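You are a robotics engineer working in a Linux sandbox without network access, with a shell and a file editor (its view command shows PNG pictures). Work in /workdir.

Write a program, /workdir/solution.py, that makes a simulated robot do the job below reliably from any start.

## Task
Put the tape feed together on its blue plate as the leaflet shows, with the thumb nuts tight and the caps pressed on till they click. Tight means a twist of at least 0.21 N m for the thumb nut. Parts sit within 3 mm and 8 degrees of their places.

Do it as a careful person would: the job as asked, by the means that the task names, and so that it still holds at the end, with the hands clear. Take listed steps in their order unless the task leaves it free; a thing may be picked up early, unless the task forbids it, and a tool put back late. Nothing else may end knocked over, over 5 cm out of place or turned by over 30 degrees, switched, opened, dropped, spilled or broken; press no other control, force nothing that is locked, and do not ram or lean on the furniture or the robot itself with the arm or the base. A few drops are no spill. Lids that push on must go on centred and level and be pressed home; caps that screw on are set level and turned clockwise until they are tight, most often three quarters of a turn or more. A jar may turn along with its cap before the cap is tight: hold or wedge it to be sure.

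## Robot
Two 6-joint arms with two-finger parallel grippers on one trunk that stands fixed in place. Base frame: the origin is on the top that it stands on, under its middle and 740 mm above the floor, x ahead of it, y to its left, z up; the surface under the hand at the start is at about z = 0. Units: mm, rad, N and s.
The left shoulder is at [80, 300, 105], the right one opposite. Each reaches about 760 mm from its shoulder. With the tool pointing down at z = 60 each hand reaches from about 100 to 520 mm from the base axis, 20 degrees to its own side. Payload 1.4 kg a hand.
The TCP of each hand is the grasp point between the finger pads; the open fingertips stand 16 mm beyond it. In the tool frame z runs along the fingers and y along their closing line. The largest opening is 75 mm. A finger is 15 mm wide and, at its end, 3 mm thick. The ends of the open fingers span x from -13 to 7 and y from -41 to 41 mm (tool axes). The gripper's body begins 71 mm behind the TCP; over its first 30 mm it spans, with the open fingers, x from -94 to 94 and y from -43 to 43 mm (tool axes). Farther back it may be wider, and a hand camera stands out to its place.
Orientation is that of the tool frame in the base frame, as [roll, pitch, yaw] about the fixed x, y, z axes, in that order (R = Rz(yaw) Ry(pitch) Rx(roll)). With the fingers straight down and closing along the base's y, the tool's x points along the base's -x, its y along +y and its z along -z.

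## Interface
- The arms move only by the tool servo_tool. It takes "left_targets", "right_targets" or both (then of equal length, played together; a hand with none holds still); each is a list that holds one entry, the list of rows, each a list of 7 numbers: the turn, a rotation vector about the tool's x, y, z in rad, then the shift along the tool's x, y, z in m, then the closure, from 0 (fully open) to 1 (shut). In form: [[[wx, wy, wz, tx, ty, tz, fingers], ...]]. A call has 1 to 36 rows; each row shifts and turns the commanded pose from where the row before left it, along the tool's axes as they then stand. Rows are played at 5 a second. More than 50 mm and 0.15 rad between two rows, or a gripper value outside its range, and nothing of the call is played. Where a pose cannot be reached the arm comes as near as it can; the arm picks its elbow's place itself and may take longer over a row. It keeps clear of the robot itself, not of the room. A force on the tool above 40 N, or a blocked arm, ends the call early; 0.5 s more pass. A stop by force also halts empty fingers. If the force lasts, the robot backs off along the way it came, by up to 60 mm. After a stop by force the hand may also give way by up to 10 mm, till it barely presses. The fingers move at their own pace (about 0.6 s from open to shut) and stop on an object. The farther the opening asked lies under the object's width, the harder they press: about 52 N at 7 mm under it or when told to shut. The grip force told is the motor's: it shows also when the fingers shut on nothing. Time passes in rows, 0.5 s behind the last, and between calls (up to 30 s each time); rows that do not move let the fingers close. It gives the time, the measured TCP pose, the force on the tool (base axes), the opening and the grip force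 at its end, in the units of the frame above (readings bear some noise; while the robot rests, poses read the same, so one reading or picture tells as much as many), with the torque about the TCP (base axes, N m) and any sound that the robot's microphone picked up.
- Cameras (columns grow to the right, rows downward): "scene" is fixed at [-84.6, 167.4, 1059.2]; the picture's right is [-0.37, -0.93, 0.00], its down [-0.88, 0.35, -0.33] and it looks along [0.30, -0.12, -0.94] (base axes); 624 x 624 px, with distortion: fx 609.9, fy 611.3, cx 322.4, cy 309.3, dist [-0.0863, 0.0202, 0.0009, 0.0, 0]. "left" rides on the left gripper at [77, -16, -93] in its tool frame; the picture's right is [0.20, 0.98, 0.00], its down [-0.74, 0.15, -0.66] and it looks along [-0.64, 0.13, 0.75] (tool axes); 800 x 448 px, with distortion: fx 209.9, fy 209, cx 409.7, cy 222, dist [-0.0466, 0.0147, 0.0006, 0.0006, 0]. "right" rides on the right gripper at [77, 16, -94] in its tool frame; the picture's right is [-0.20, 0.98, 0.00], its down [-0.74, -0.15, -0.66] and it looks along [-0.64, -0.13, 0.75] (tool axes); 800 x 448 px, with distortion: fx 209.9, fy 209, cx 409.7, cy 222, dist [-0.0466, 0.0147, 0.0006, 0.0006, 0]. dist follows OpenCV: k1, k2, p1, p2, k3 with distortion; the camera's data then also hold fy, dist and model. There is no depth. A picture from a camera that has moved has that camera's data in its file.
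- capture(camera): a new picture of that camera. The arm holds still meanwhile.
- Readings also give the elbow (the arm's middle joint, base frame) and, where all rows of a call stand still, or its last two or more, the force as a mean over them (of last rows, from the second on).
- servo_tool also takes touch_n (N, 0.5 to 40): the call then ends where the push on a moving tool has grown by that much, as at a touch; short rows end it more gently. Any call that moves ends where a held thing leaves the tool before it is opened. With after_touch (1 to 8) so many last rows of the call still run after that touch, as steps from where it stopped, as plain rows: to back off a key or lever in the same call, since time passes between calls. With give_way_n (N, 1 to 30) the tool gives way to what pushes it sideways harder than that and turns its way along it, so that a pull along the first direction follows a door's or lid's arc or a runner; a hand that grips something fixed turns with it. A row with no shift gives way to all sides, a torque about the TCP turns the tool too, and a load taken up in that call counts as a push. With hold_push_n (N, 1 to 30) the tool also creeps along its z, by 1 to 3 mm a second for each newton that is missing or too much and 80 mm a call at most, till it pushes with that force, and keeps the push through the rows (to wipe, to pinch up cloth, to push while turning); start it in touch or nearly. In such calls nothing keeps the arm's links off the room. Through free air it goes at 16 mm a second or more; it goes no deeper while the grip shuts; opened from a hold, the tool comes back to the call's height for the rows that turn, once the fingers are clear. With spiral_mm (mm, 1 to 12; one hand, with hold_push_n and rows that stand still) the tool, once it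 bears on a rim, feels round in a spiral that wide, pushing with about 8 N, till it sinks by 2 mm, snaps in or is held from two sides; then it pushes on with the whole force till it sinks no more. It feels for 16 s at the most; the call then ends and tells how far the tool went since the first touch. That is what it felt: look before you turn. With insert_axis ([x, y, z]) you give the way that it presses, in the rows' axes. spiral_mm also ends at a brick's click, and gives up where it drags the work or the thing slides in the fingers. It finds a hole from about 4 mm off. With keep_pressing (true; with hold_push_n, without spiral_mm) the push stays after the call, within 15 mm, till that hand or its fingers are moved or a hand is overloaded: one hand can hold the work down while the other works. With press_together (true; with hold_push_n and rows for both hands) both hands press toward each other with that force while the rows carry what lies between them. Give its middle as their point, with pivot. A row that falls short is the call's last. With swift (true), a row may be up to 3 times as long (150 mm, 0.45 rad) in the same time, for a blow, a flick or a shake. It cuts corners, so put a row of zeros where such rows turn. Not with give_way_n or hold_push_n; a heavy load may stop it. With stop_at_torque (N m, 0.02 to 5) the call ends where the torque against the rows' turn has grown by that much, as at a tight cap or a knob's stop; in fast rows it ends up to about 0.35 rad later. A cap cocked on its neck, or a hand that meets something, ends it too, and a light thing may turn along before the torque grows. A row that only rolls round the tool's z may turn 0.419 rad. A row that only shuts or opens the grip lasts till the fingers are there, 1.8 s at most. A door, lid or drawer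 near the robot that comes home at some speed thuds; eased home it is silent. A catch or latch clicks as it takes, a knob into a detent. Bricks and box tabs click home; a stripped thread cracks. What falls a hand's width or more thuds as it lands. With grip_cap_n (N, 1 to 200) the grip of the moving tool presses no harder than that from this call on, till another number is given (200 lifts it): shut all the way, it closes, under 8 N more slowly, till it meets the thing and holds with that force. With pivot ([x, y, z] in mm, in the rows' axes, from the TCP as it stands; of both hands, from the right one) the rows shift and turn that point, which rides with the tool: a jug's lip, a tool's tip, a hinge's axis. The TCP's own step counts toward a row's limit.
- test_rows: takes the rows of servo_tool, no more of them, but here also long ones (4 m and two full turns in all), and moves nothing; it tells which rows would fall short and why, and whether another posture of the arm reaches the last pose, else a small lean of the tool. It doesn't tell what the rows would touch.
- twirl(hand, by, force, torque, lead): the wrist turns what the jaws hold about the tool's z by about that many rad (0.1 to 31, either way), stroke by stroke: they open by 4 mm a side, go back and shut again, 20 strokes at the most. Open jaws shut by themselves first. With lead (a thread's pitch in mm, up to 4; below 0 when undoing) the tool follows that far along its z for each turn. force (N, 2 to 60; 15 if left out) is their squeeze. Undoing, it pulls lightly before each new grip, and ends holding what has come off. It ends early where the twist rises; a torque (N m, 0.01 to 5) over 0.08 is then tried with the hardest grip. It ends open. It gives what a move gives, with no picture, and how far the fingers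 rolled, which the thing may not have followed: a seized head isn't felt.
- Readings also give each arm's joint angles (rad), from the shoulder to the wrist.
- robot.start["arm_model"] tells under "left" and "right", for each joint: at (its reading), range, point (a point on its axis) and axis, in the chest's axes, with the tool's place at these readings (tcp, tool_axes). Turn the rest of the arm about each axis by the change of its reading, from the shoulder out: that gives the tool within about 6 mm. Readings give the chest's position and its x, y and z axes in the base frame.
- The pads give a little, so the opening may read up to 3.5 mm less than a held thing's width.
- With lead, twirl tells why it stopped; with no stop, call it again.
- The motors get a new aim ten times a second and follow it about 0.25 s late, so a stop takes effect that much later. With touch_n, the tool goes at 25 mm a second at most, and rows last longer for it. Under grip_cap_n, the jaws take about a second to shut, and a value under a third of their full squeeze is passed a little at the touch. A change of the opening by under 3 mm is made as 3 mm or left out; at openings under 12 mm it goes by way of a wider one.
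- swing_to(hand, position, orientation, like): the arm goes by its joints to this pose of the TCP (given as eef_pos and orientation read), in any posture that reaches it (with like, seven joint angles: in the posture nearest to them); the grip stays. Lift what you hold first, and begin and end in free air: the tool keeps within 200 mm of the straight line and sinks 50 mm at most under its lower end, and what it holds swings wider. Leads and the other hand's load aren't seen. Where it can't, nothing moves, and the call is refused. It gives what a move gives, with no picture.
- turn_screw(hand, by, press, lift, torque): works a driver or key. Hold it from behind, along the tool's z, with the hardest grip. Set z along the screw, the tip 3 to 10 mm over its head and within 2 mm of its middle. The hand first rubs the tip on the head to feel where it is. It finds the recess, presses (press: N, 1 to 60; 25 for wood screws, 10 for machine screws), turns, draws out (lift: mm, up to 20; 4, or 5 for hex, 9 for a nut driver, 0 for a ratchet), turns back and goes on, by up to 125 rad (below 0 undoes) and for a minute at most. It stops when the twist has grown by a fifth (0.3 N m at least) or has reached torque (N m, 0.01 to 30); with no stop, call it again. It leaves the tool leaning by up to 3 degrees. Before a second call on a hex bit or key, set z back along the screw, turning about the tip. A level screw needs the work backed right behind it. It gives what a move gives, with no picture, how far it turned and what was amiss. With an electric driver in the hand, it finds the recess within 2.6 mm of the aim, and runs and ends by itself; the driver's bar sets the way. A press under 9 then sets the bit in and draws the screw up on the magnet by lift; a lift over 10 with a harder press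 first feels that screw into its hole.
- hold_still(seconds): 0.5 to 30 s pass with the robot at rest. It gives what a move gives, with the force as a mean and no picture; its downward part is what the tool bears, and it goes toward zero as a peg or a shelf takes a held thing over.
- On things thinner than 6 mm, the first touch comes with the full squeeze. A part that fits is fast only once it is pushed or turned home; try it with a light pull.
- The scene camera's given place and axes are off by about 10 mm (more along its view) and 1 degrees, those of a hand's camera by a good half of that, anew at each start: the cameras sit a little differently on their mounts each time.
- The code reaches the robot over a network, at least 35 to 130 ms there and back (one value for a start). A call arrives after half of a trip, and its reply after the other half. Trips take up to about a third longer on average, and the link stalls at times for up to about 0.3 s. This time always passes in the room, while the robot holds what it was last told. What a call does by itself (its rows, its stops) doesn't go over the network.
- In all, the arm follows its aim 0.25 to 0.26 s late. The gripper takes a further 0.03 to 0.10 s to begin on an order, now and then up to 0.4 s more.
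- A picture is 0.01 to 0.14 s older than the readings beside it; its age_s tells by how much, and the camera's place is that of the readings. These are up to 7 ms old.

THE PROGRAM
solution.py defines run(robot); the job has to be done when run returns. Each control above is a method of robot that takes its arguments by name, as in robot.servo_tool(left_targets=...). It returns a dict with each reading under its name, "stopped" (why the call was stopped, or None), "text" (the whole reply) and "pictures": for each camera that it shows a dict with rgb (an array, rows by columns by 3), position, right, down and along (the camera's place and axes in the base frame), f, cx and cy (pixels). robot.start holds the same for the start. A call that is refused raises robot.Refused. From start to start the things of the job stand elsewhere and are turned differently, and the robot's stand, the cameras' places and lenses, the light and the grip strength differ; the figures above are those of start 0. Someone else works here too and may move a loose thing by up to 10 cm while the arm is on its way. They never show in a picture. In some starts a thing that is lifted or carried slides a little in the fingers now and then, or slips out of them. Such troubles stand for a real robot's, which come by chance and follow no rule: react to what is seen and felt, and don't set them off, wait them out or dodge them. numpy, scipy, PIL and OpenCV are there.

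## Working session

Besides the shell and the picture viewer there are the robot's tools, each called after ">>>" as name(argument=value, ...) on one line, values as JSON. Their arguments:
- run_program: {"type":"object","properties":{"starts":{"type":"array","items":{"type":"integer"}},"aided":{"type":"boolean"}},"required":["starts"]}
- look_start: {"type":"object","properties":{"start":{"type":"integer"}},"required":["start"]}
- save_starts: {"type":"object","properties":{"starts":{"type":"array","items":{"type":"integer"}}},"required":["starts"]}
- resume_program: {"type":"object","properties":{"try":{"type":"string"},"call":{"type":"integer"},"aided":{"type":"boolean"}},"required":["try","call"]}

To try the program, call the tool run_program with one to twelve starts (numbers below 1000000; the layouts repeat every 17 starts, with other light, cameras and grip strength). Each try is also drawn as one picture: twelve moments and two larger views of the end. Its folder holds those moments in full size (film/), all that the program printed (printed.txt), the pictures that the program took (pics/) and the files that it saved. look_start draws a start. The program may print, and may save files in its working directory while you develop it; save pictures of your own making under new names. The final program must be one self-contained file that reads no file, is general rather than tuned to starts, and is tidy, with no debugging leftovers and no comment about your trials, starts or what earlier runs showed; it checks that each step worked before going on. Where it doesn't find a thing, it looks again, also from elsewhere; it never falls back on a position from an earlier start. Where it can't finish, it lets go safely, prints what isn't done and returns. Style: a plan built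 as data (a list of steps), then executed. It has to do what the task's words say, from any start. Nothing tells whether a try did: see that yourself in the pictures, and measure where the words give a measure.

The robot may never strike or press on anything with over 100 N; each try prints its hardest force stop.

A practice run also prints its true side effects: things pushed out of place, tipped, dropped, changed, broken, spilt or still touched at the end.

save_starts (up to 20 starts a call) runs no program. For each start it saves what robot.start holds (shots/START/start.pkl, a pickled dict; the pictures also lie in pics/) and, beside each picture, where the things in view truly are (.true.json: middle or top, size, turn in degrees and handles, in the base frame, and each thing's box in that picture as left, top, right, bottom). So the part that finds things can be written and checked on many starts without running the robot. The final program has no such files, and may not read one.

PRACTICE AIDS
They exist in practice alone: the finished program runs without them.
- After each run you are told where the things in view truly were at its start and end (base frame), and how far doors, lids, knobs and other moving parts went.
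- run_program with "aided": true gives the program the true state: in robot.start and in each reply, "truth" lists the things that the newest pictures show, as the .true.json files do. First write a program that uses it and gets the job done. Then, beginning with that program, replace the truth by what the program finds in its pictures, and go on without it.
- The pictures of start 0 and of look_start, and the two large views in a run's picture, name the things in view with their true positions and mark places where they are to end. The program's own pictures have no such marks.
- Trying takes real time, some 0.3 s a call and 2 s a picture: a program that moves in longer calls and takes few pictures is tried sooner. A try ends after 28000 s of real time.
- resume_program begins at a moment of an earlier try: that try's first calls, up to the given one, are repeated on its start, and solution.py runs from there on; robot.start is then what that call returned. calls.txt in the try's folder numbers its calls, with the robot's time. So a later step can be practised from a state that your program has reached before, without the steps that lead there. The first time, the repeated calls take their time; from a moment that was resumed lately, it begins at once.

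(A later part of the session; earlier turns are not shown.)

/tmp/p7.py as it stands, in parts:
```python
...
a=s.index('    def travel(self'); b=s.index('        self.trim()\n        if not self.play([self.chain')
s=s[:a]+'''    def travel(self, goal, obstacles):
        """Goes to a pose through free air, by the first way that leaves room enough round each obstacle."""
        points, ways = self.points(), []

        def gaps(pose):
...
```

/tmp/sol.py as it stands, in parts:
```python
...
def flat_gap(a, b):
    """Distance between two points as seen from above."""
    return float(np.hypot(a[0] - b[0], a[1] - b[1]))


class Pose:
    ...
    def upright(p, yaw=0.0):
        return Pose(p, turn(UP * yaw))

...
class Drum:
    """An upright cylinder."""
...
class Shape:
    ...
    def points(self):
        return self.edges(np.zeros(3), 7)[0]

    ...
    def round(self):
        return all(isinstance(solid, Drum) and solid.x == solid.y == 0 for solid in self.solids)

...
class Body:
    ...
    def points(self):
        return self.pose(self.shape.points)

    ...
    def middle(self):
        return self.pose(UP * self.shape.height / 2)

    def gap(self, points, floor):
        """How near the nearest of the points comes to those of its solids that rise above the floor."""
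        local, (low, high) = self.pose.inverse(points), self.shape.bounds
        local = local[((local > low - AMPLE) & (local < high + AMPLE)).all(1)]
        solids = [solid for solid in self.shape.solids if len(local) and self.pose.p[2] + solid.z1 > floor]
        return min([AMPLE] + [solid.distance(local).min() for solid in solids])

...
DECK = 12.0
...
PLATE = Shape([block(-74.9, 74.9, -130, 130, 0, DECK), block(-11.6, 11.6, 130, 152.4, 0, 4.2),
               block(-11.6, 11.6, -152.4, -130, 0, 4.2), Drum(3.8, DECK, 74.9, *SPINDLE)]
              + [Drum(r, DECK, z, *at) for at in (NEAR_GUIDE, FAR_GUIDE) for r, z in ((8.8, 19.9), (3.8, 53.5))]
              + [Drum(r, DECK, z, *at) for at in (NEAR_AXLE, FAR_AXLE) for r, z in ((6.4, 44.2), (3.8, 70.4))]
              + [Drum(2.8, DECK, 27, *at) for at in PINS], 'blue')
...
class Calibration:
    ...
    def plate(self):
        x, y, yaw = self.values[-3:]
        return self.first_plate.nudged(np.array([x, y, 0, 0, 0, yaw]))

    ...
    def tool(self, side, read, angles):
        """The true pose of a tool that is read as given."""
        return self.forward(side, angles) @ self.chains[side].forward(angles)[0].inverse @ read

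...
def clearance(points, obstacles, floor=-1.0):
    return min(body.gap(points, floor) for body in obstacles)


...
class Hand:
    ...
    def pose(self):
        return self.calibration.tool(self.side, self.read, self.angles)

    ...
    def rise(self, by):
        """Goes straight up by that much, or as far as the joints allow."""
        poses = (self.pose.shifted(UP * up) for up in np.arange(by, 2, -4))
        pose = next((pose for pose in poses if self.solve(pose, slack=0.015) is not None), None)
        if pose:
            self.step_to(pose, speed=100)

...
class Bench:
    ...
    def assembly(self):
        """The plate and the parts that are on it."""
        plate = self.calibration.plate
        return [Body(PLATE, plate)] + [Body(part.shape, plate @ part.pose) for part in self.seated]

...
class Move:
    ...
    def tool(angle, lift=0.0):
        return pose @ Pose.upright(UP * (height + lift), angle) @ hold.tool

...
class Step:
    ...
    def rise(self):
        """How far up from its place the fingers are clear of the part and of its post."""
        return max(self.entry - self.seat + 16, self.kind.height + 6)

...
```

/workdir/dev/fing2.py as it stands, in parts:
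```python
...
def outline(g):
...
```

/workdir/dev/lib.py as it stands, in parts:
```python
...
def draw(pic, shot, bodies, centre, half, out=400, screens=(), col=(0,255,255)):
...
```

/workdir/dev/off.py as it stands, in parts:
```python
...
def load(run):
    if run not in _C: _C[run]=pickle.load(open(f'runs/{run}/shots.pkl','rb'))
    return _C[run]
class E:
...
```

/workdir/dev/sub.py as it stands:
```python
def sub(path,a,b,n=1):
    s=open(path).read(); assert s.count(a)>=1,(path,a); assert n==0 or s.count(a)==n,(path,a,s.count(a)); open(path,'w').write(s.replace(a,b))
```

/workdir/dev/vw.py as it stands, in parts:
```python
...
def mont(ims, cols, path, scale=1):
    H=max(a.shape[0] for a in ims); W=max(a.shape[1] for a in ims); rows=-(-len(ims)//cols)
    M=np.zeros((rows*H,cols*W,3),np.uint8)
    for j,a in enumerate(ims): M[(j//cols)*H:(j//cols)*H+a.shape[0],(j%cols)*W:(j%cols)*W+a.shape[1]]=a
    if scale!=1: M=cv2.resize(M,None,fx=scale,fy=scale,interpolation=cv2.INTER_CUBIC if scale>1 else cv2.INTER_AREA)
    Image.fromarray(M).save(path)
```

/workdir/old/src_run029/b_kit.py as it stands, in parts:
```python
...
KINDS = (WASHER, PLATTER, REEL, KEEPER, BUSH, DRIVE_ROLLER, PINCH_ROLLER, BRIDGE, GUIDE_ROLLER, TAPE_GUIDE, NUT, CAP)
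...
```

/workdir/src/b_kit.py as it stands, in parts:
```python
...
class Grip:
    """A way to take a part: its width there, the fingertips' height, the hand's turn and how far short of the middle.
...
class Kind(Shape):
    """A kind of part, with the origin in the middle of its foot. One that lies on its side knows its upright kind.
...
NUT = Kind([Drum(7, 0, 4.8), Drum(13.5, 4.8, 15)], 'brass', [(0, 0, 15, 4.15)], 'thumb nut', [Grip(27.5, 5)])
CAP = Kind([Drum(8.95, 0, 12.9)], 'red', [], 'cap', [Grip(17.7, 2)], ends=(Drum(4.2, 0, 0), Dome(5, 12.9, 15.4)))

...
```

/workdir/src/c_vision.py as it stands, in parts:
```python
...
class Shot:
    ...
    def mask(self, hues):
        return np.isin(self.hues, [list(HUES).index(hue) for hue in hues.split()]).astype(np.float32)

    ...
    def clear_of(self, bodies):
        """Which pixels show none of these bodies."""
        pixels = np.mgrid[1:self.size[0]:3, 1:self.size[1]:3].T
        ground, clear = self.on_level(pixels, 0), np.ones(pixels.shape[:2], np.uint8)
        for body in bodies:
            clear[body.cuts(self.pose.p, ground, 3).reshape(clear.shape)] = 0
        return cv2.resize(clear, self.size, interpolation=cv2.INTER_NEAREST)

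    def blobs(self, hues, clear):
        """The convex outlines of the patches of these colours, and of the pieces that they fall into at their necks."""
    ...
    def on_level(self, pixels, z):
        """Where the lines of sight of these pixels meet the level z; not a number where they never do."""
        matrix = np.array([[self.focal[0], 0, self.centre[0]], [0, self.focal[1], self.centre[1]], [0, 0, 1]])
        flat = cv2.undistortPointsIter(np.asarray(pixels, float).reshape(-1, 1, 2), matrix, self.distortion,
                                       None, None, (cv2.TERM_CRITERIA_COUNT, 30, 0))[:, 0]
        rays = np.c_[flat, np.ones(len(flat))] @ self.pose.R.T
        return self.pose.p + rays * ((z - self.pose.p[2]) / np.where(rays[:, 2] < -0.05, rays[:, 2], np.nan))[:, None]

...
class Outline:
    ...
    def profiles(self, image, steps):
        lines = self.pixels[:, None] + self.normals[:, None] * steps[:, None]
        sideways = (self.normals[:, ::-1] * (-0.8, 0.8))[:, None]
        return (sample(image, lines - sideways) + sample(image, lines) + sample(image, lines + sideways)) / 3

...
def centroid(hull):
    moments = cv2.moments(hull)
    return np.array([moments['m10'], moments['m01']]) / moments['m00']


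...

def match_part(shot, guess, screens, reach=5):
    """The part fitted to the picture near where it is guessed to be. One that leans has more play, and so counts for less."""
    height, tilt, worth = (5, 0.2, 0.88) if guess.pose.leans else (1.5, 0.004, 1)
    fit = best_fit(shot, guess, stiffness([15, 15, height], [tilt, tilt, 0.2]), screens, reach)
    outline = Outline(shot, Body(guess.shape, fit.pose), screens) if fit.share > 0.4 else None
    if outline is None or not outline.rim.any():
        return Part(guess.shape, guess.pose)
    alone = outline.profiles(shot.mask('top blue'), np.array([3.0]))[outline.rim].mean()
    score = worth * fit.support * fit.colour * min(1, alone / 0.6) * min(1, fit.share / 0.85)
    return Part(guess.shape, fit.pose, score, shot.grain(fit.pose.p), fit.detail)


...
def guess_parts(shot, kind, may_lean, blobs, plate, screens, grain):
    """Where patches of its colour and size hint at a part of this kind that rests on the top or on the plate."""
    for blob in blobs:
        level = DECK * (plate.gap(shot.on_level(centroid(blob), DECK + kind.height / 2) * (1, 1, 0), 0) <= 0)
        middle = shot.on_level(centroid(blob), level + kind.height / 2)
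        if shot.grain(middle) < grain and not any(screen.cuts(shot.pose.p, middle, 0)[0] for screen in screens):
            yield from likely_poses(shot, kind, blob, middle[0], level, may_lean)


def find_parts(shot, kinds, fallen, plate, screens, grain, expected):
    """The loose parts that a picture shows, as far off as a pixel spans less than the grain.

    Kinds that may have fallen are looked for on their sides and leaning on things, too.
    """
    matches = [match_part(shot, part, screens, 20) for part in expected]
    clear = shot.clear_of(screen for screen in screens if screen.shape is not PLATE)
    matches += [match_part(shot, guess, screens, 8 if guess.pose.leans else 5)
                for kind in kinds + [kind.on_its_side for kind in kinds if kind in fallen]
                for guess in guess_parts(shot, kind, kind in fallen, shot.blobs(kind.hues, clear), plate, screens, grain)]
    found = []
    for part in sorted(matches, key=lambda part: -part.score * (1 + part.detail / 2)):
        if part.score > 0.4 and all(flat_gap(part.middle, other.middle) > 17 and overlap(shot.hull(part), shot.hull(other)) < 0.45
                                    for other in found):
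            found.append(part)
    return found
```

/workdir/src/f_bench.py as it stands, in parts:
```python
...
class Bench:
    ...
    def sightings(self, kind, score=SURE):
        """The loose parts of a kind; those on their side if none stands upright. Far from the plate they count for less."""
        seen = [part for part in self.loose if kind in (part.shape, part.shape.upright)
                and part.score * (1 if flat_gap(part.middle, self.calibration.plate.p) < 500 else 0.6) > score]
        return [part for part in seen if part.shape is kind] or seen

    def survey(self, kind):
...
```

```bash
cd /workdir && cat src/h_steps.py; cat dev/trace.py dev/chaos.py dev/off.py
```

```text
# ---------------------------------------------------------------- taking and leaving parts

TOUCH = 5.0
# How far the tool truly stays behind its reading, for each newton that it pushes with.
GIVE = 0.15


def pick_up(bench, move):
    """Takes a loose part, once a look from close by has shown it where the hand can get at it."""
    hold, hand, kind = move.hold, move.hold.hand, move.hold.kind

    def facing(part):
        yaw = (move.source @ hold.grip.twist.inverse).yaw
        return part.pose.facing(yaw + (0 if kind.round else wrap(part.pose.yaw - yaw, kind.period))) @ hold.grip.twist

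    hand.asked = hold.wide
    bench.send(hand, (move.source @ hold.tool).shifted(UP * hold.hover))
    bench.take_in(hand.look(), hand.screens(), 1.5, [move.part])
    part = next((part for part in bench.loose if part.shape is kind and flat_gap(part.pose.p, move.part.pose.p) < 20), None)
    if (part is None or abs(wrap(facing(part).yaw - move.source.yaw)) > 1
            or stance_cost(bench, hold, facing(part), hold.hover - 10, hold.wide, part) == np.inf):
        raise Mishap(f'the {kind.name} is not where it was seen before')
    goal = facing(part) @ hold.tool
    hand.settle(goal.shifted(UP * (kind.height + 8 - hold.grip.tips)), 2.0)
    if not hand.step_to(goal.shifted(UP * 6), speed=60) or hand.push > TOUCH:
        raise Mishap(f'the fingers met something on their way down to the {kind.name}')
    seen = match_part(hand.look(), part, hand.screens(), 8)
    bench.loose.remove(part)
    if seen.score < 0.15 or flat_gap(seen.pose.p, part.pose.p) > 8:
        raise Mishap(f'the {kind.name} is not between the fingers')
    take_hold(hold, reach_round(hold, facing(seen)))
    hand.rise(hold.hover)
    if not hand.check_load(hand.look()) and move.final:
        raise Mishap(f'the {kind.name} does not sit in the fingers as it should')


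def reach_round(hold, pose):
    """Takes the open fingers down round a part. Gives its pose, raised if their tips found the ground higher."""
    hand, goal = hold.hand, pose @ hold.tool
    hand.settle(goal.shifted(UP * 6), 1.5)
    for _ in range(3):
        if not hand.step_to(goal, speed=30) or hand.push > TOUCH:
            return pose.shifted(UP * min(hand.pose.p[2] - goal.p[2] + hold.grip.tips, 3))
        if hand.pose.p[2] < goal.p[2] + 1.2:
            break
    return pose


def take_hold(hold, pose):
    """Shuts the fingers on the part at that pose."""
    hand = hold.hand
    opening = hand.grip(hold.shut)
    play = 8 if hold.kind.upright or pose.leans else 0
    if not -3.4 - play < opening - hold.grip.width < 2.5 + play or hand.reading('gripper_force') < 3:
        raise Mishap(f'the fingers did not shut on the {hold.kind.name} as they should')
    held = hand.pose.inverse @ pose
    hand.load = Body(hold.kind, Pose(held.p * (1, 0, 1), held.R))


def lower(hand, pose, top):
    """Lowers the held part to a pose, step by step. Gives how far above it the part was stopped.

    Round the height top above that pose, where the part may meet something, short steps keep it true.
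    """
    axis, lack = UP if pose.leans else pose.R[:, 2], 0

    def height():
        return axis @ (hand.pose(hand.load.pose.p) - pose.p)

    while lack < 6 and hand.push < 14 and height() > 1:
        before = height()
        stride = 2 if before > top - 2 else min(8, before + 2)
        if not hand.step_to(pose.shifted(axis * (before - stride)) @ hand.load.pose.inverse, speed=25):
            break
        lack = max(0, lack + stride - (before - height()) - 0.5)
    return height()


def let_go(hold, rise):
    """Eases off the push, opens the fingers and takes them up."""
    hand = hold.hand
    hand.load = None
    if hand.push > 2 * TOUCH:
        hand.play([hand.command.shifted(UP * (hand.push - TOUCH) / 3)], speed=40)
    hand.grip(hold.narrow)
    hand.rise(rise)


def set_down(bench, hold, pose, leeway=7):
    """Leaves the held part on the top, if it touches down within the leeway. One that is left raised drops upright."""
    hand = hold.hand
    bench.send(hand, pose.shifted(UP * hold.hover) @ hand.load.pose.inverse)
    hand.settle(pose.shifted(UP * 12) @ hand.load.pose.inverse, 2.5)
    if lower(hand, pose, 4) > leeway:
        hand.rise(hold.hover)
        raise Mishap(f'something lies where the {hold.kind.name} was to be set down')
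    if pose.leans:
        spot = Pose.upright(pose.p * (1, 1, 0), pose.yaw - hold.kind.upright.grips[-1].yaw)
        bench.loose.append(Part(hold.kind.upright, spot, 1.0, 3.0))
    else:
        bench.loose.append(Part(hold.kind, pose, 1.0, 3.0))
    let_go(hold, hold.hover)


def recover(bench, hold, pose):
    """After a mishap with a part at that pose: takes the hand up clear, and sets down what it still holds.

    That goes to a free spot or, failing that, straight down.
    """
    hand = hold.hand
    bench.spurned.append((hand, pose @ hold.tool, 2.0))
    for leeway in (10, 15, 20, 30):
        with suppress(Mishap):
            if not hand.load:
                hand.grip(max(hand.asked, hold.narrow))
            over_plate = clearance(hand.pose.p[None] * (1, 1, 0), bench.assembly()[:1]) < 10
            hand.rise((88 if over_plate else 54) - hand.pose(hand.points())[:, 2].min())
            if not hand.load:
                return
            held, part = hold.as_held(), hand.pose @ hand.load.pose
            spot = (leeway < 30 and plan_spot(bench, held, held).pose) or Pose.upright(part.p * (1, 1, 0), part.yaw)
            bench.spurned.append((hand, spot @ held.tool, 2.0))
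            set_down(bench, held, spot, leeway)
            bench.spurned.pop()
            return
    raise Mishap(f'the {hold.kind.name} could not be set down')


# ---------------------------------------------------------------- putting parts on their posts

# Where the part is aimed at each try, in the tool's x and y from where the camera puts the post.
PROBES = ((0, 0), (0, 0), (1.3, 0), (-1.3, 0), (0, 1.2), (0, -1.2), (2.5, 0), (-2.5, 0), (0, 0), (0, 0))
PITCH, TIGHT = 1.25, 0.42


def thread_on(bench, step, hold):
    """Brings the held part over its post and lowers it; where it catches, it is lifted and aimed anew.

    Gives the pose at which the part is home, as last seen.
    """
    hand, top = hold.hand, step.entry - step.seat
    pose = at_post(bench, hold.as_held(), step).pose
    if pose is None:
        raise Mishap(f'the {step.kind.name} sits too far askew in the fingers')
    place = bench.calibration.plate.inverse @ pose
    bench.send(hand, pose.shifted(UP * (top + 16)) @ hand.load.pose.inverse)
    for probe in PROBES:
        hand.step_to(pose.shifted(UP * (top + 11)) @ hand.load.pose.inverse, speed=40)
        shot = hand.look()
        if not hand.check_load(shot):
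            raise Mishap(f'the {step.kind.name} has shifted in the fingers')
        pose = (bench.fit_plate(hand, shot) or bench.calibration.plate) @ place
        aim = pose.shifted(hand.pose.R[:, :2] @ probe * (1, 1, 0))
        short = lower(hand, aim @ Pose(UP * step.loose), top - step.loose)
        if short < 3:
            return pose
        top = short + step.loose + GIVE * hand.push
        hand.step_to(aim @ Pose(UP * (top + 3)) @ hand.load.pose.inverse, speed=30)
    raise Mishap(f'the {step.kind.name} does not go on')


def leave_loose(bench, hold, pose):
    """Such a part needs no more than to lie in its place."""


def press_home(bench, hold, pose):
    """Presses the cap down till it clicks: from the grip first, then with the shut fingertips on its top."""
    hand = hold.hand

    def press(tool, force):
        for _ in range(10):
            if 'snap' in hand.heard or hand.push > force:
                break
            if not hand.step_to(Pose(np.r_[tool.p[:2], hand.pose.p[2] - 3], tool.R), speed=15):
                break
        return 'snap' in hand.heard

    if press(pose @ hand.load.pose.inverse, 20):
        return
    let_go(hold, CAP.height + 6)
    tool = (pose @ hold.tool).shifted(UP * (CAP.height + 5 - hold.grip.tips))
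    hand.settle(tool.shifted(UP * 3), 2.0)
    hand.grip(0)
    hand.settle(tool)
    if not press(tool, 30):
        raise Mishap('the cap did not click')


def screw_down(bench, hold, pose):
    """Turns the nut clockwise, stroke by stroke, till it is tight."""
    hand = hold.hand
    low, high = stroke_range(bench, hold, pose)
    height, hand.load = (pose.inverse @ hand.pose @ hand.load.pose).p[2] + GIVE * hand.push, None

    def tool(angle, lift=0.0):
        return pose @ Pose.upright(UP * (height + lift), angle) @ hold.tool

    def angle_now():
        return (low + high) / 2 + wrap(hand.pose.yaw - hold.tool.yaw - pose.yaw - (low + high) / 2)

    def sweep(end, lift, stride, **options):
        angles = np.linspace(angle_now(), end, int(abs(end - angle_now()) / stride) + 2)[1:]
        return hand.play([hand.as_read(tool(angle, lift)) for angle in angles], **options)

    turned = 0.0
    while turned < 75:
        start = angle_now()
        free = sweep(low, -2.0, 0.13, stop_at_torque=0.25)
        if not free and 'torque' not in str(hand.reply['stopped']):
            raise Mishap('the hand lost its hold on the thumb nut')
        if not free and angle_now() > low + 0.3 and tighten(hand, pose):
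            return
        turned += max(start - angle_now(), 1.0)
        height = max(0.0, height - PITCH * (start - angle_now()) / (2 * np.pi))
        hand.grip(hold.grip.width + 18)
        hand.trim()
        if not sweep(high, 5.0, 0.26, swift=True, rest=2):
            raise Mishap('the hand was stopped beside the thumb nut')
        hand.settle(tool(high), 2.0, 3)
        hand.trim()
        take_hold(hold, pose)
        hand.load = None
    raise Mishap('the thumb nut does not get tight')


def tighten(hand, pose):
    """Twists the nut on in small steps. Tells whether the twist rose to well over what counts as tight."""
    for _ in range(10):
        if not hand.step_to(pose @ Pose.upright((0, 0, 0), -0.03) @ pose.inverse @ hand.pose, rest=2):
            return False
        if hand.reading('wrist_torque')[2] > TIGHT:
            return True
    return False


def height_on_post(bench, step, hand, pose):
    """How far above its place a look shows the part on its post, or None."""
    shot, place = hand.look(), bench.calibration.plate.inverse @ pose
    bench.seated.append(Body(step.kind, place))
    plate = bench.fit_plate(hand, shot) or bench.calibration.plate
    bench.seated.pop()
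    screens, prior = hand.screens() + bench.assembly(), stiffness([0.5, 0.5, 8], 0.015)
    for up in np.arange(0, step.entry - step.seat, 6):
        fit = best_fit(shot, Body(step.kind, plate @ place.shifted(UP * up)), prior, screens)
        miss = ((plate @ place).inverse @ fit.pose).p
        if fit.support > 0.65 and fit.colour > 0.2 and fit.share > 0.25 and np.hypot(*miss[:2]) < 3:
            return miss[2]
    return None


def inspect(bench, step, hold, pose):
    """Looks for the part on its post, and from both sides too if it is not seen there. Gives its height, or None."""
    hand = hold.hand
    for roll in (0, 0.7, -0.7):
        view = (pose @ Pose.upright(UP * step.rise, roll)) @ hold.tool
        with suppress(Mishap):
            if np.linalg.norm(hand.pose.twist_to(view) / np.repeat([20, 0.3], 3)) > 1:
                bench.send(hand, view)
            height = height_on_post(bench, step, hand, pose)
            if height is not None:
                return height
    return None


def take_on_post(bench, step, hold, pose, height):
    """Takes hold of a part that sits on its post but is not home, and lowers it."""
    hand, part = hold.hand, pose.shifted(UP * height)
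    hand.asked = hold.wide
    bench.send(hand, pose.shifted(UP * step.rise) @ hold.tool)
    hand.settle(part.shifted(UP * (step.kind.height + 6 - hold.grip.tips)) @ hold.tool, 2.0)
    take_hold(hold, reach_round(hold, part))
    if lower(hand, pose @ Pose(UP * step.loose), height) > 3:
        raise Mishap(f'the {step.kind.name} sticks on its post')




# ======== development tracing (not part of the final program)
import pickle, time, traceback, functools
np.set_printoptions(linewidth=220, suppress=True, precision=1)
LOG=open('log.txt','w'); SHOTS=[]; TAG=['cal']; NOW=[0.0]; BENCH=[None]
def log(*a): print('%6.0f'%NOW[0],*a,file=LOG,flush=True)
def _pk(p): return (p.p,p.R)
def _look(self):
    r=self.robot.capture(camera=self.side); picture=r['pictures'][self.side]
    s=Shot(picture, self.pose @ self.calibration.mount(self.side))
    SHOTS.append(dict(pic=picture,side=self.side,cam=_pk(s.pose),tool=_pk(self.pose),opening=self.reading('opening'),truth=r.get('truth'),tag=TAG[0],t=self.reply['time_s'],
        plate=_pk(self.calibration.plate),load=self.load and (self.load.shape.name,self.load.pose.p,self.load.pose.R),
        read=_pk(self.read),angles=self.angles,reply={k:v for k,v in self.reply.items() if k.startswith(self.side)},
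        seated=[(b.shape.name,*_pk(b.pose)) for b in BENCH[0].seated], loose=[(b.shape.name,*_pk(b.pose),b.score) for b in BENCH[0].loose]))
    log('    shot',len(SHOTS)-1,TAG[0])
    return s
Hand.look=_look
KINDS=tuple(dict.fromkeys(s.kind for s in PLAN))
KEYS=('stops so far','time_s','left_','right_','chest ')
_call=Hand.call
VERBOSE=[False]
def _traced_call(self,**a):
    try: return _call(self,**a)
    finally:
        NOW[0]=self.reply['time_s']
        extra=[l for l in self.reply['text'].split('\n') if not l.startswith(KEYS) and 'joints allow' not in l]
        if extra or self.reply['stopped']: log('    >>',self.reply['stopped'],extra)
        if VERBOSE[0]:
            q=BENCH[0].calibration.plate.inverse@self.pose
            log('      .',len(a[self.side+'_targets'][0]),'p',q.p,'yaw %.2f'%q.yaw,'lag',self.read.p-self.command.p,'F',self.reading('force'),'T',self.reading('wrist_torque'),'op',self.reading('opening'),self.reading('gripper_force'))
Hand.call=_traced_call
def _fmt(x):
    if isinstance(x,Pose): return '%s yaw %.2f'%(x.p,x.yaw)
    if isinstance(x,Move): return 'cost %.1f %s lean %.2f grip(%g,%g%s) from %s score %.2f to %s final %s'%(x.cost,x.hold.hand.side,x.hold.lean,x.hold.grip.width,x.hold.grip.back,',slant'*bool(x.hold.grip.slant)+',skew'*bool(x.hold.grip.skew)+',tight'*(x.hold.grip.spare<20)+',LYING'*bool(x.hold.kind.upright),_fmt(x.source),x.part.score,_fmt(x.target),x.final)
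    if isinstance(x,Part): return '%s %s sc %.2f gr %.2f'%(x.shape.name,_fmt(x.pose),x.score,x.grain)
    if isinstance(x,float): return '%.2f'%x
    if isinstance(x,(list,tuple)): return '['+', '.join(_fmt(y) for y in x)+']'
    return str(x)
def _trace(name,owner=None,verbose=None,tag=False):
    f=getattr(owner,name) if owner else globals()[name]
    @functools.wraps(f)
    def g(*a,**k):
        old,oldtag=VERBOSE[0],TAG[0]
        if verbose is not None: VERBOSE[0]=verbose
        if tag: TAG[0]=TAG[0].split(':')[0]+':'+name
        try:
            r=f(*a,**k); log('  ',name,'->',_fmt(r)); return r
        except Exception as e:
            log('  ',name,'!!',repr(e)); raise
        finally: VERBOSE[0],TAG[0]=old,oldtag
    setattr(owner,name,g) if owner else globals().__setitem__(name,g)
    return f,g
for n in ('allowed_move','stroke_range_',): 
    if n in globals(): _trace(n)
_new=dict([_trace('pick_up',tag=True),_trace('set_down',tag=True),_trace('recover',tag=True,verbose=True),_trace('thread_on',tag=True),_trace('lower'),
  _trace('press_home',tag=True,verbose=True),_trace('screw_down',tag=True,verbose=True),_trace('tighten'),_trace('height_on_post',tag=True),_trace('take_on_post',tag=True,verbose=True),_trace('search',Bench,tag=True),_trace('survey',Bench)])
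for s in PLAN:
    if s.fasten in _new: object.__setattr__(s,'fasten',_new[s.fasten])
_take_hold=take_hold
def take_hold(hold,pose):
    try: _take_hold(hold,pose)
    finally: log('   take_hold off',(pose@hold.tool).inverse(hold.hand.pose.p),'op',hold.hand.reading('opening'),hold.hand.reading('gripper_force'))
_best_fit=best_fit; QUIET=[0]
def best_fit(shot,body,*a,**k):
    f=_best_fit(shot,body,*a,**k)
    if not QUIET[0]: log('      fit',getattr(body.shape,'name','plate'),'sup %.2f col %.2f sh %.2f'%(f.support,f.colour,f.share),'moved',body.pose.twist_to(f.pose)*[1,1,1,57.3,57.3,57.3])
    return f
_take_in=Bench.take_in
def _traced_take_in(self,*a,**k):
    QUIET[0]+=1
    try: r=_take_in(self,*a,**k)
    finally: QUIET[0]-=1
    log('   take_in',' | '.join('%s %.0f,%.0f %.2f'%(p.shape.name,*p.pose.p[:2],p.score) for p in r)); return r
Bench.take_in=_traced_take_in
_get_ready=Bench.get_ready
def _traced_get_ready(self):
    BENCH[0]=self; _get_ready(self)
    log('plate',_fmt(self.calibration.plate),'cal',self.calibration.values*np.r_[[57.3]*10,1,1,1,[57.3]*3,[57.3]*10,1,1,1,[57.3]*3,1,57.3,57.3,1,1,57.3])
    if len(self.fixtures)>3: log('leaflet',_fmt(self.calibration.plate.inverse@self.fixtures[3].pose))
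    pickle.dump(dict(leaflet=_pk(self.fixtures[-1].pose),values=self.calibration.values,first=_pk(self.calibration.first_plate),scene_pose=_pk(self.scene.pose),bare=self.bare),open('cal.pkl','wb'))
Bench.get_ready=_traced_get_ready
_carry_out=carry_out
def carry_out(bench,step):
    TAG[0]='%d'%PLAN.index(step); log('STEP',TAG[0],step); _carry_out(bench,step)
_run=run
def run(robot):
    try: _run(robot)
    except Exception:
        log(traceback.format_exc()); raise
    finally:
        log('END'); pickle.dump(SHOTS,open('shots.pkl','wb'))
_thread_on2=thread_on
def thread_on(bench,step,hold):
    pose=_thread_on2(bench,step,hold); hand=hold.hand
    if BIAS:
        TAG[0]+=':bias'; shot=hand.look(); TAG[0]=TAG[0][:-5]; QUIET[0]+=1
        tool=hand.pose; axes = np.kron(np.eye(2), tool.R); prior = axes @ stiffness([4, 1, 0.05 if step.kind.soft else 3], [0.015, 0.04, 0.03]) @ axes.T
        part=Body(step.kind,tool@hand.load.pose); plate,*parts=bench.assembly()
        f=best_fit(shot,part,prior,hand.screens()[:1],6); g=best_fit(shot,plate,camera_doubt(shot,plate,2.5,0.01),hand.screens()+parts+bench.loose)
        QUIET[0]-=1
        Y=turn(UP*tool.yaw); d=lambda p: ((p.p-g.pose(step.place.p))@Y)
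        log('   bias',step.kind.name.replace(' ','_'),hand.side,'%.2f %.2f %.2f'%tuple(d(part.pose)),'refit %.2f %.2f %.2f'%tuple(d(f.pose)),'sup %.2f %.2f'%(f.support,g.support))
    return pose
BIAS=False

# experiment: let go of parts on the way, to practise the recovery
_call2=Hand.call; DROPPED=set(); RNG=[None]; RATE=0.55
def _chaos_call(self,**a):
    rows=a[self.side+'_targets'][0]; step=TAG[0].split(':')[0]
    if RNG[0] is None: RNG[0]=np.random.default_rng(int(abs(self.reading('eef_pos')[0])*10+abs(self.reading('eef_pos')[1])*1000))
    if self.load and TAG[0].endswith('thread_on') and step not in DROPPED and len(rows)>=3:
        DROPPED.add(step)
        if RNG[0].random()<RATE:
            k=RNG[0].integers(0,len(rows)-1); rows=[list(r) for r in rows[:k+2]]; self.asked=min(self.reading('opening')+9,WIDEST)
            for r in rows[k:]: r[6]=1-self.asked/WIDEST
            name,self.load=self.load.shape.name,None
            _call2(self,**{self.side+'_targets':[rows]}); self.command=self.read
            log('   DROP',name,'at',self.pose.p,'row',k); raise Slip(f'the {name} slipped out of the fingers')
    return _call2(self,**a)
Hand.call=_chaos_call
_carry_out2=carry_out
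def carry_out(bench,step):
    try: _carry_out2(bench,step)
    except Mishap as m:
        print('FAILED',step,m); log('FAILED',step,m); bench.park()
        SHOTS.append(dict(SHOTS[-1],pic=bench.robot.capture(camera='scene')['pictures']['scene'],cam=_pk(bench.scene.pose),tag=TAG[0]+':scene'))
        raise
import sys; sys.path.insert(0,'dev')
from lib import *
KB={k.name:k for j in KINDS for k in (j,j.on_its_side)}
_C={}
def load(run):
    if run not in _C: _C[run]=pickle.load(open(f'runs/{run}/shots.pkl','rb'))
    return _C[run]
class E:
    def __init__(s,run,i):
        e=s.e=load(run)[i]; s.pic=e['pic']; s.shot=Shot(e['pic'],Pose(*e['cam'])); s.tool=Pose(*e['tool']); s.plate=Pose(*e['plate'])
        s.fingers=Body(fingers(e['opening']),s.tool)
        s.load=e['load'] and Body(KB[e['load'][0]],s.tool@Pose(*e['load'][1:]))
        s.seated=[Body(KB[n],s.plate@Pose(p,R)) for n,p,R in e['seated']]
        s.loose=[Part(KB[n],Pose(p,R),sc,1.0) for n,p,R,sc in e['loose']]
        s.assembly=[Body(PLATE,s.plate)]+s.seated
    def nearest(s): return min(s.loose,key=lambda p:flat_gap(p.pose.p,s.tool.p))
PAL=np.array([(60,140,60),(40,60,200),(170,170,190),(20,20,20),(255,255,255),(250,230,160),(220,170,0),(255,110,0),(0,255,90),(255,0,0),(255,0,255)],np.uint8)
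def huepic(e): return dict(rgb=PAL[e.shot.hues])
def bench_of(run,i=None,leaf=True):
    k=run.split('start')[1]
    class R: start=pickle.load(open(f'shots/{k}/start.pkl','rb'))
    b=Bench(R,[s.kind for s in PLAN]); c=pickle.load(open(f'runs/{run}/cal.pkl','rb'))
    b.calibration.values=c['values']; b.calibration.first_plate=Pose(*c['first']); b.scene.pose=Pose(*c['scene_pose'])
    b.bare=c['bare'] if 'bare' in c else b.scene.from_above('top',TOP).astype(np.float32)
    L=load(run); cal=[E(run,j) for j,e in enumerate(L) if e['tag']=='cal']
    if leaf:
        views=[]
        for e in cal:
            tool=b.calibration.tool(e.e['side'],Pose(*e.e['read']),e.e['angles']); back=b.calibration.plate.inverse
            e.shot.pose=back@tool@b.calibration.mount(e.e['side']); views.append((e.shot,[Body(e.fingers.shape,back@tool)]))
        b.leaflet=find_leaflet(views); b.fixtures.append(Body(LEAFLET,b.calibration.plate@b.leaflet))
    if i is not None:
        e=E(run,i); b.loose=e.loose; b.seated=[Body(KB[n],Pose(p,R)) for n,p,R in e.e['seated']]
    return b
```

```bash
cd /workdir && cat dev/lib.py dev/t52.py dev/sub.py dev/sv.py; cat dev/t49.py
```

```text
import glob, os
_src=''.join(open(f).read() for f in sorted(glob.glob('/workdir/src/*.py')))
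open('/tmp/sol.py','w').write(_src)
exec(compile(_src,'/tmp/sol.py','exec'))
import pickle, sys, time
KINDS=tuple(dict.fromkeys(s.kind for s in PLAN))
from vw import mont
np.set_printoptions(linewidth=220, suppress=True, precision=2)
def draw(pic, shot, bodies, centre, half, out=400, screens=(), col=(0,255,255)):
    u=shot.project(np.array(centre,float)); k=out/2/half
    M=np.array([[-k,0,out/2+u[0]*k],[0,-k,out/2+u[1]*k]])
    im=cv2.warpAffine(pic['rgb'],M,(out,out),flags=cv2.INTER_CUBIC)
    for b in bodies:
        o=Outline(shot,b,screens)
        for q in o.pixels@M[:,:2].T+M[:,2]: cv2.circle(im,(int(round(q[0])),int(round(q[1]))),1 if k>3 else 0,col,-1)
    return im
import sys; sys.path.insert(0,'dev')
from off import *
ims=[]
C=[('037_start0',i,PINCH_ROLLER) for i in (96,113,124,135,146)]+[('037_start3',i,WASHER) for i in (53,54)]+[('036_start114',i,NUT) for i in (127,133,144,146)]+[('029_start26',i,PLATTER) for i in (72,75)]+[('037_start5',i,GUIDE_ROLLER) for i in (82,83,84)]+[('037_start0',i,CAP) for i in (257,258,261,263)]
for run,i,kind in C:
    e=E(run,i); t=time.time(); r=find_parts(e.shot,[kind],{kind},e.assembly[0],[e.fingers]+e.assembly,1.6,())
    print(run,i,[(p.shape.name,p.middle,p.pose.R[:,2],round(p.score,2)) for p in r],'%.1fs'%(time.time()-t))
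    if r: ims.append(draw(e.pic,e.shot,r[:1],r[0].middle,60,260))
mont(ims,7,'v/a.png')
def sub(path,a,b,n=1):
    s=open(path).read(); assert s.count(a)>=1,(path,a); assert n==0 or s.count(a)==n,(path,a,s.count(a)); open(path,'w').write(s.replace(a,b))
import sys; sys.path.insert(0,'dev')
from lib import *
KB={k.name:k for j in KINDS for k in (j,j.on_its_side)}
def show(run,pats,half=90,out=400,cols=4,path='v/a.png',idx=None,over=True):
    L=pickle.load(open(f'runs/{run}/shots.pkl','rb')); ims=[]
    for i,e in enumerate(L):
        if (idx is None and any(p in e['tag'] for p in pats)) or (idx is not None and i in idx):
            S=Shot(e['pic'],Pose(*e['cam'])); T=Pose(*e['tool']); B=[]
            if e['load'] and over: B.append(Body(KB[e['load'][0]],T@Pose(*e['load'][1:])))
            im=draw(e['pic'],S,B,T([0,0,25]),half,out)
            cv2.putText(im,'%d %s %.0f'%(i,e['tag'],e['t']),(4,16),0,0.5,(255,255,0)); ims.append(im)
    mont(ims,cols,path)
if __name__=='__main__':
    a=sys.argv[2:]
    half=int(a.pop(0)[1:]) if a[0][0]=='h' and a[0][1:].isdigit() else 80
    over=not (a[0]=='n' and a.pop(0))
    show(sys.argv[1],a,half,idx=[int(x) for x in a] if a[0].isdigit() else None,over=over)
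import sys; sys.path.insert(0,'dev')
from off import *
run='038_start14'; L=load(run)
b=bench_of(run,len(L)-2)
print([(p.shape.name,p.pose.p,round(p.pose.yaw,2),round(p.score,2)) for p in b.loose]); print(b.calibration.plate.p)
part=[p for p in b.loose if p.shape is BRIDGE][0]
g=BRIDGE.grips[0]
for grip in [g]+BRIDGE.makeshifts+[replace(g,back=k,spare=s) for k in (15,25,34) for s in (12,8)]:
  best=[]
  for hold in holds(b.hands,BRIDGE,[grip]):
   for yaw in (0,np.pi):
    pose=part.pose.facing(part.pose.yaw+yaw)@grip.twist; tool=pose@hold.tool
    ok=hold.hand.solve(tool) is not None and hold.hand.solve(tool.shifted(UP*hold.hover)) is not None
    swept=np.vstack([tool(hold.hand.hull(hold.wide))+UP*up for up in np.linspace(0,hold.hover,4)])
    if ok: best.append((round(clearance(swept,b.obstacles(part),14),1),hold.hand.side,round(hold.lean,2),round(yaw)))
  print(grip,max(best,default=None))
```

```bash
cd /workdir && python - <<'E'
import sys; sys.path.insert(0,'dev')
from sub import sub
sub('src/b_kit.py',"""CAP = Kind(""","""UPTURNED_NUT = Kind([Drum(13.5, 0, 10.2), Drum(7, 10.2, 15)], 'brass', [(0, 0, 15, 4.15)], 'upturned thumb nut',
                    [Grip(27.5, 2)], upright=NUT)
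CAP = Kind(""")
sub('src/c_vision.py',"""    Kinds that may have fallen are looked for on their sides and leaning on things, too.
    \"\"\"
""","""    Kinds that may have fallen are looked for tipped over and leaning on things, too.
    \"\"\"
    tipped = [kind.on_its_side for kind in kinds if kind in fallen] + [UPTURNED_NUT] * (NUT in kinds and NUT in fallen)
""")
sub('src/c_vision.py',"""                for kind in kinds + [kind.on_its_side for kind in kinds if kind in fallen]
""","""                for kind in kinds + tipped
""")
sub('dev/off.py',"KB={k.name:k for j in KINDS for k in (j,j.on_its_side)}","KB={k.name:k for j in KINDS for k in (j,j.on_its_side,UPTURNED_NUT)}")
sub('dev/sv.py',"KB={k.name:k for j in KINDS for k in (j,j.on_its_side)}","KB={k.name:k for j in KINDS for k in (j,j.on_its_side,UPTURNED_NUT)}")
E
cat > dev/t53.py <<'E'
import sys; sys.path.insert(0,'dev')
from off import *
ims=[]
C=[('038_start13',i) for i in (152,153,154,155)]+[('038_start11',i) for i in (145,146,147,148)]
for run in ('036_start68','036_start70','036_start71','036_start72'):
    L=load(run); C+=[(run,i) for i,e in enumerate(L) if e['tag'] in('14:pick_up','16:pick_up') and not e['load']][:4]
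for run,i in C:
    e=E(run,i); scr=[e.fingers]+e.assembly; clear=e.shot.clear_of([e.fingers])
    out=[]
    for kind in (NUT,UPTURNED_NUT,NUT.on_its_side):
        ms=[match_part(e.shot,g,scr,5) for g in guess_parts(e.shot,kind,False,e.shot.blobs(kind.hues,clear),e.assembly[0],scr,1.6)]
        ms=[m for m in ms if flat_gap(m.middle,e.tool.p)<40]
        m=max(ms,key=lambda m:m.score*(1+m.detail/2),default=None)
        out.append(m)
    print(run,i,e.e['tag'],[m and (round(m.score,2),round(m.detail,2),round(m.pose.p[2],1),round(m.grain,2)) for m in out])
    ms=[m for m in out if m]
    if ms:
        m=max(ms,key=lambda m:m.score*(1+m.detail/2)); ims.append(draw(e.pic,e.shot,[m],m.middle,40,220))
mont(ims,8,'v/a.png')
E
python dev/t53.py
```

```text
038_start13 152 14:pick_up [(0.82, 0.22, np.float64(-3.2), 0.78), (0.88, 0.42, np.float64(0.7), 0.77), (0.7, 0.08, np.float64(-2.5), 0.77)]
038_start13 153 14:pick_up [(0.86, 0.24, np.float64(-3.8), 0.65), (0.85, 0.41, np.float64(0.6), 0.63), (0.78, 0.09, np.float64(-4.4), 0.65)]
038_start13 154 14:pick_up [(np.float32(0.01), 0.26, np.float64(11.9), 0.8), (np.float32(0.07), 0.2, np.float64(12.1), 0.8), (np.float32(0.01), 0.21, np.float64(12.4), 0.78)]
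038_start13 155 14:thread_on [None, None, None]
038_start11 145 16:pick_up [(np.float32(0.26), 0.18, np.float64(11.1), 0.82), (np.float32(0.12), 0.27, np.float64(13.3), 0.82), (np.float32(0.33), 0.09, np.float64(9.9), 0.83)]
038_start11 146 16:pick_up [(np.float32(0.01), 0.24, np.float64(12.7), 0.67), (np.float32(0.01), 0.26, np.float64(13.8), 0.7), (np.float32(0.26), 0.15, np.float64(11.0), 0.66)]
038_start11 147 16:pick_up [None, None, None]
038_start11 148 16:thread_on [None, None, None]
036_start68 93 14:pick_up [(0.92, 0.33, np.float64(0.6), 0.8), (0.55, 0.16, np.float64(3.7), 0.79), (0.4, 0.08, np.float64(-1.6), 0.82)]
036_start68 94 14:pick_up [(0.98, 0.33, np.float64(0.0), 0.63), (0.66, 0.19, np.float64(4.4), 0.61), (0.72, 0.05, np.float64(-2.2), 0.64)]
036_start68 103 16:pick_up [(0.9, 0.31, np.float64(1.5), 0.88), (0.54, 0.13, np.float64(3.9), 0.87), (0.46, 0.04, np.float64(-1.8), 0.9)]
036_start68 104 16:pick_up [(0.89, 0.25, np.float64(0.3), 0.71), (0.57, 0.11, np.float64(4.4), 0.7), (0.7, 0.05, np.float64(-0.9), 0.72)]
036_start70 101 14:pick_up [(0.92, 0.3, np.float64(0.5), 0.77), (0.55, 0.14, np.float64(4.2), 0.76), (0.44, 0.04, np.float64(-2.2), 0.79)]
036_start70 102 14:pick_up [(0.99, 0.35, np.float64(0.3), 0.61), (0.64, 0.17, np.float64(4.7), 0.59), (0.73, 0.04, np.float64(-3.8), 0.63)]
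036_start70 113 16:pick_up [(0.9, 0.31, np.float64(1.2), 0.79), (0.52, 0.11, np.float64(4.4), 0.78), (0.38, 0.04, np.float64(-1.6), 0.81)]
036_start70 114 16:pick_up [(0.93, 0.31, np.float64(1.4), 0.63), (0.62, 0.17, np.float64(5.5), 0.61), (0.5, 0.04, np.float64(-0.5), 0.64)]
036_start71 96 14:pick_up [(0.85, 0.25, np.float64(0.4), 0.86), (0.51, 0.09, np.float64(3.4), 0.85), (0.48, 0.02, np.float64(-1.5), 0.88)]
036_start71 97 14:pick_up [(0.88, 0.27, np.float64(1.6), 0.7), (0.61, 0.15, np.float64(5.5), 0.69), (0.73, 0.04, np.float64(-0.0), 0.71)]
036_start71 106 16:pick_up [(0.85, 0.3, np.float64(1.0), 0.85), (0.56, 0.15, np.float64(3.9), 0.85), (0.5, 0.02, np.float64(1.0), 0.85)]
036_start71 107 16:pick_up [(0.9, 0.27, np.float64(0.6), 0.69), (0.63, 0.13, np.float64(4.8), 0.67), (0.59, 0.05, np.float64(-4.2), 0.71)]
036_start72 92 14:pick_up [(0.95, 0.31, np.float64(1.7), 0.81), (0.57, 0.14, np.float64(4.3), 0.8), (0.42, 0.03, np.float64(-0.9), 0.83)]
036_start72 93 14:pick_up [(0.98, 0.33, np.float64(0.7), 0.63), (0.66, 0.22, np.float64(4.9), 0.62), (0.42, 0.03, np.float64(-0.4), 0.64)]
036_start72 102 16:pick_up [(0.89, 0.24, np.float64(1.1), 0.81), (0.46, 0.08, np.float64(-0.3), 0.82), (0.23, 0.05, np.float64(-0.4), 0.82)]
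036_start72 103 16:pick_up [(0.97, 0.33, np.float64(2.6), 0.63), (0.61, 0.17, np.float64(5.7), 0.62), (0.38, 0.04, np.float64(-0.4), 0.66)]
```

View /workdir/v/a.png

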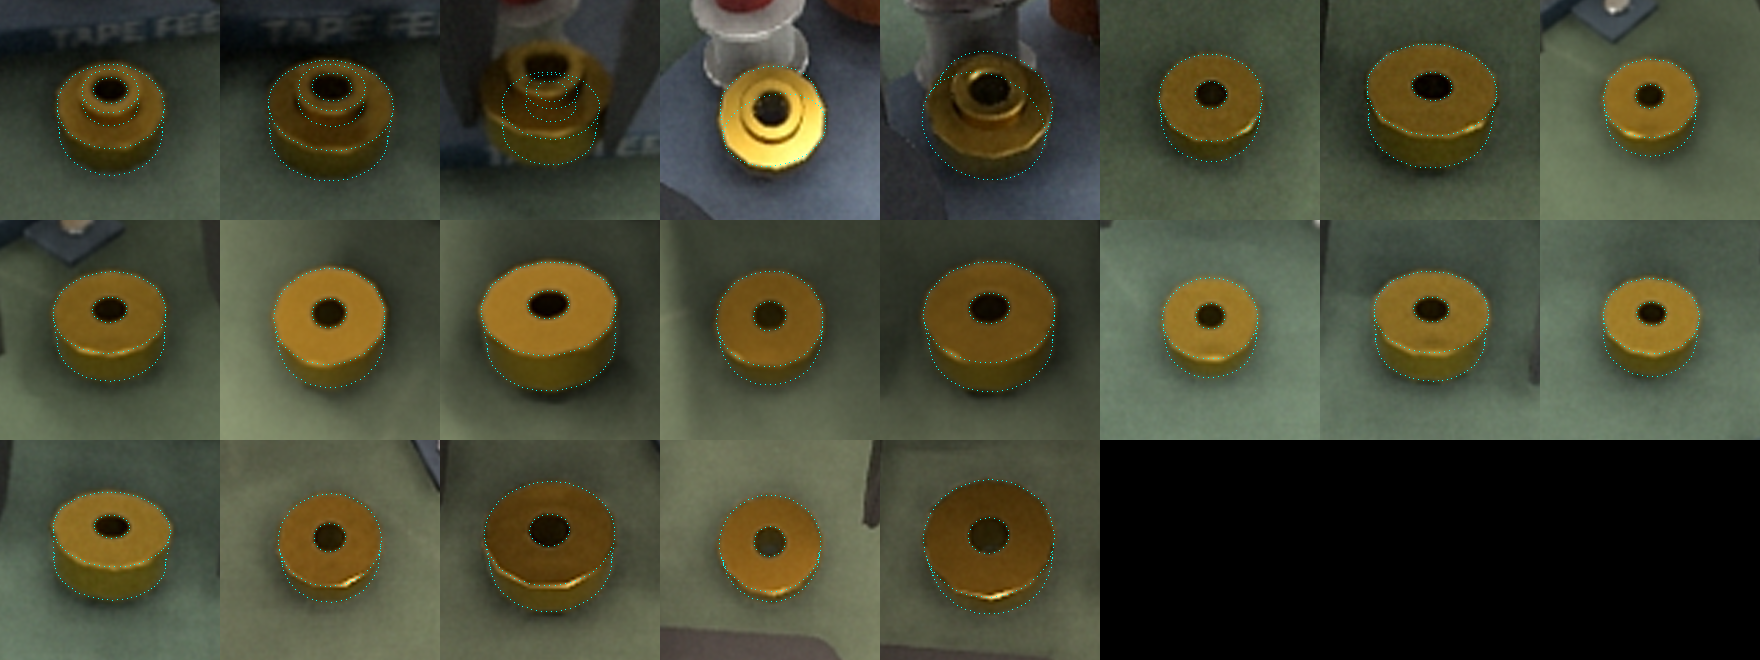

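```bash
cd /workdir && python - <<'E'
import sys; sys.path.insert(0,'dev')
from sub import sub
sub('src/c_vision.py',"""    alone = outline.profiles(shot.mask('top blue'), np.array([3.0]))[outline.rim].mean()
""","""    on_plate = any(screen.shape is PLATE and is_over(screen, guess.middle) for screen in screens)
    alone = on_plate or outline.profiles(shot.mask('top blue'), np.array([3.0]))[outline.rim].mean()
""")
sub('src/c_vision.py',"""        level = DECK * (plate.gap(shot.on_level(centroid(blob), DECK + kind.height / 2) * (1, 1, 0), 0) <= 0)
""","""        level = DECK * is_over(plate, shot.on_level(centroid(blob), DECK + kind.height / 2)[0])
""")
sub('src/c_vision.py',"""def match_part(""","""def is_over(plate, point, margin=0.0):
    return bool(plate.gap(point[None] * (1, 1, 0), -1) <= margin)


def match_part(""")
sub('src/h_steps.py',"""            over_plate = clearance(hand.pose.p[None] * (1, 1, 0), bench.assembly()[:1]) < 10
            hand.rise((88 if over_plate else 54) - hand.pose(hand.points())[:, 2].min())
""","""            clear = 88 if is_over(bench.assembly()[0], hand.pose.p, 10) else 54
            hand.rise(clear - hand.pose(hand.points())[:, 2].min())
""")
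sub('src/f_bench.py',"""        \"\"\"The loose parts of a kind; those on their side if none stands upright. Far from the plate they count for less.\"\"\"
        seen = [part for part in self.loose if kind in (part.shape, part.shape.upright)
                and part.score * (1 if flat_gap(part.middle, self.calibration.plate.p) < 500 else 0.6) > score]
        return [part for part in seen if part.shape is kind] or seen
""","""        \"\"\"The loose parts of a kind; tipped ones if none stands upright. Far from the plate they count for less.\"\"\"
        def worth(part):
            return np.interp(flat_gap(part.middle, self.calibration.plate.p), (480, 520, 580, 590), (1, 0.6, 0.6, 0))

        seen = [part for part in self.loose if kind in (part.shape, part.shape.upright) and part.score * worth(part) > score
                and clearance(part.middle[None], self.fixtures[:3]) > 0]
        first = next((part.shape for part in seen if part.shape is kind), seen and seen[0].shape)
        return [part for part in seen if part.shape is first]
""")
E
python dev/t53.py | head -8; python dev/t52.py
```

```text
038_start13 152 14:pick_up [(0.82, 0.22, np.float64(-3.2), 0.78), (0.88, 0.42, np.float64(0.7), 0.77), (0.7, 0.08, np.float64(-2.5), 0.77)]
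038_start13 153 14:pick_up [(0.86, 0.24, np.float64(-3.8), 0.65), (0.85, 0.41, np.float64(0.6), 0.63), (0.78, 0.09, np.float64(-4.4), 0.65)]
038_start13 154 14:pick_up [(0.08, 0.26, np.float64(11.9), 0.8), (0.22, 0.2, np.float64(12.1), 0.8), (0.07, 0.1, np.float64(12.5), 0.79)]
038_start13 155 14:thread_on [None, None, None]
038_start11 145 16:pick_up [(0.72, 0.18, np.float64(11.1), 0.82), (0.66, 0.27, np.float64(13.3), 0.82), (0.67, 0.09, np.float64(9.9), 0.83)]
038_start11 146 16:pick_up [(0.49, 0.24, np.float64(12.7), 0.67), (0.35, 0.26, np.float64(13.8), 0.7), (0.82, 0.15, np.float64(11.0), 0.66)]
038_start11 147 16:pick_up [None, None, None]
038_start11 148 16:thread_on [None, None, None]
037_start0 96 [('pinch roller', array([ 425.28, -205.43,   24.31]), array([0.17, 0.59, 0.79]), 0.86)] 0.4s
037_start0 113 [('pinch roller', array([ 428.52, -203.27,   23.34]), array([0.17, 0.59, 0.79]), 0.85)] 0.4s
037_start0 124 [('pinch roller', array([ 424.11, -205.42,   24.64]), array([0.17, 0.6 , 0.78]), 0.87)] 0.4s
037_start0 135 [('pinch roller', array([ 423.79, -200.66,   25.23]), array([0.18, 0.58, 0.79]), 0.87)] 0.4s
037_start0 146 [('pinch roller', array([ 425.22, -205.68,   24.87]), array([0.17, 0.6 , 0.78]), 0.87)] 0.4s
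037_start3 53 [('brake washer', array([485.83, 252.91,  17.48]), array([-0.69,  0.16,  0.71]), 0.84)] 0.4s
037_start3 54 [('brake washer', array([484.13, 252.66,  15.8 ]), array([-0.68,  0.17,  0.71]), 0.85)] 0.3s
036_start114 127 [('thumb nut', array([227.96, -35.18,   9.63]), array([-0.46,  0.48,  0.75]), 0.82)] 0.5s
036_start114 133 [('thumb nut', array([225.52, -27.26,   8.67]), array([-0.45,  0.1 ,  0.89]), 0.87)] 0.5s
036_start114 144 [('thumb nut', array([229.96, -28.36,   8.09]), array([-0.55, -0.19,  0.81]), np.float32(0.66))] 0.5s
036_start114 146 [('thumb nut', array([227.4 , -31.35,  11.67]), array([-0.42,  0.17,  0.89]), 0.8)] 0.5s
029_start26 72 [('platter', array([268.19,  46.41,  20.14]), array([-0.19,  0.01,  0.98]), 0.79)] 0.5s
029_start26 75 [('platter', array([267.58,  47.36,  20.39]), array([-0.19,  0.  ,  0.98]), 0.85)] 0.6s
037_start5 82 [] 0.1s
037_start5 83 [] 0.1s
037_start5 84 [('guide roller on its side', array([ 473.15, -209.86,   15.76]), array([-0., -0.,  1.]), 0.79)] 0.9s
037_start0 257 [('cap on its side', array([ 307.61, -137.52,    9.54]), array([0., 0., 1.]), 0.96)] 0.5s
037_start0 258 [('cap on its side', array([ 309.66, -138.06,    9.45]), array([0., 0., 1.]), 0.99)] 0.5s
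037_start0 261 [('cap on its side', array([191.4 ,  79.05,   8.95]), array([-0., -0.,  1.]), 0.81)] 0.5s
037_start0 263 [('cap on its side', array([192.25,  80.59,   9.93]), array([-0., -0.,  1.]), 1.0)] 0.5s
```

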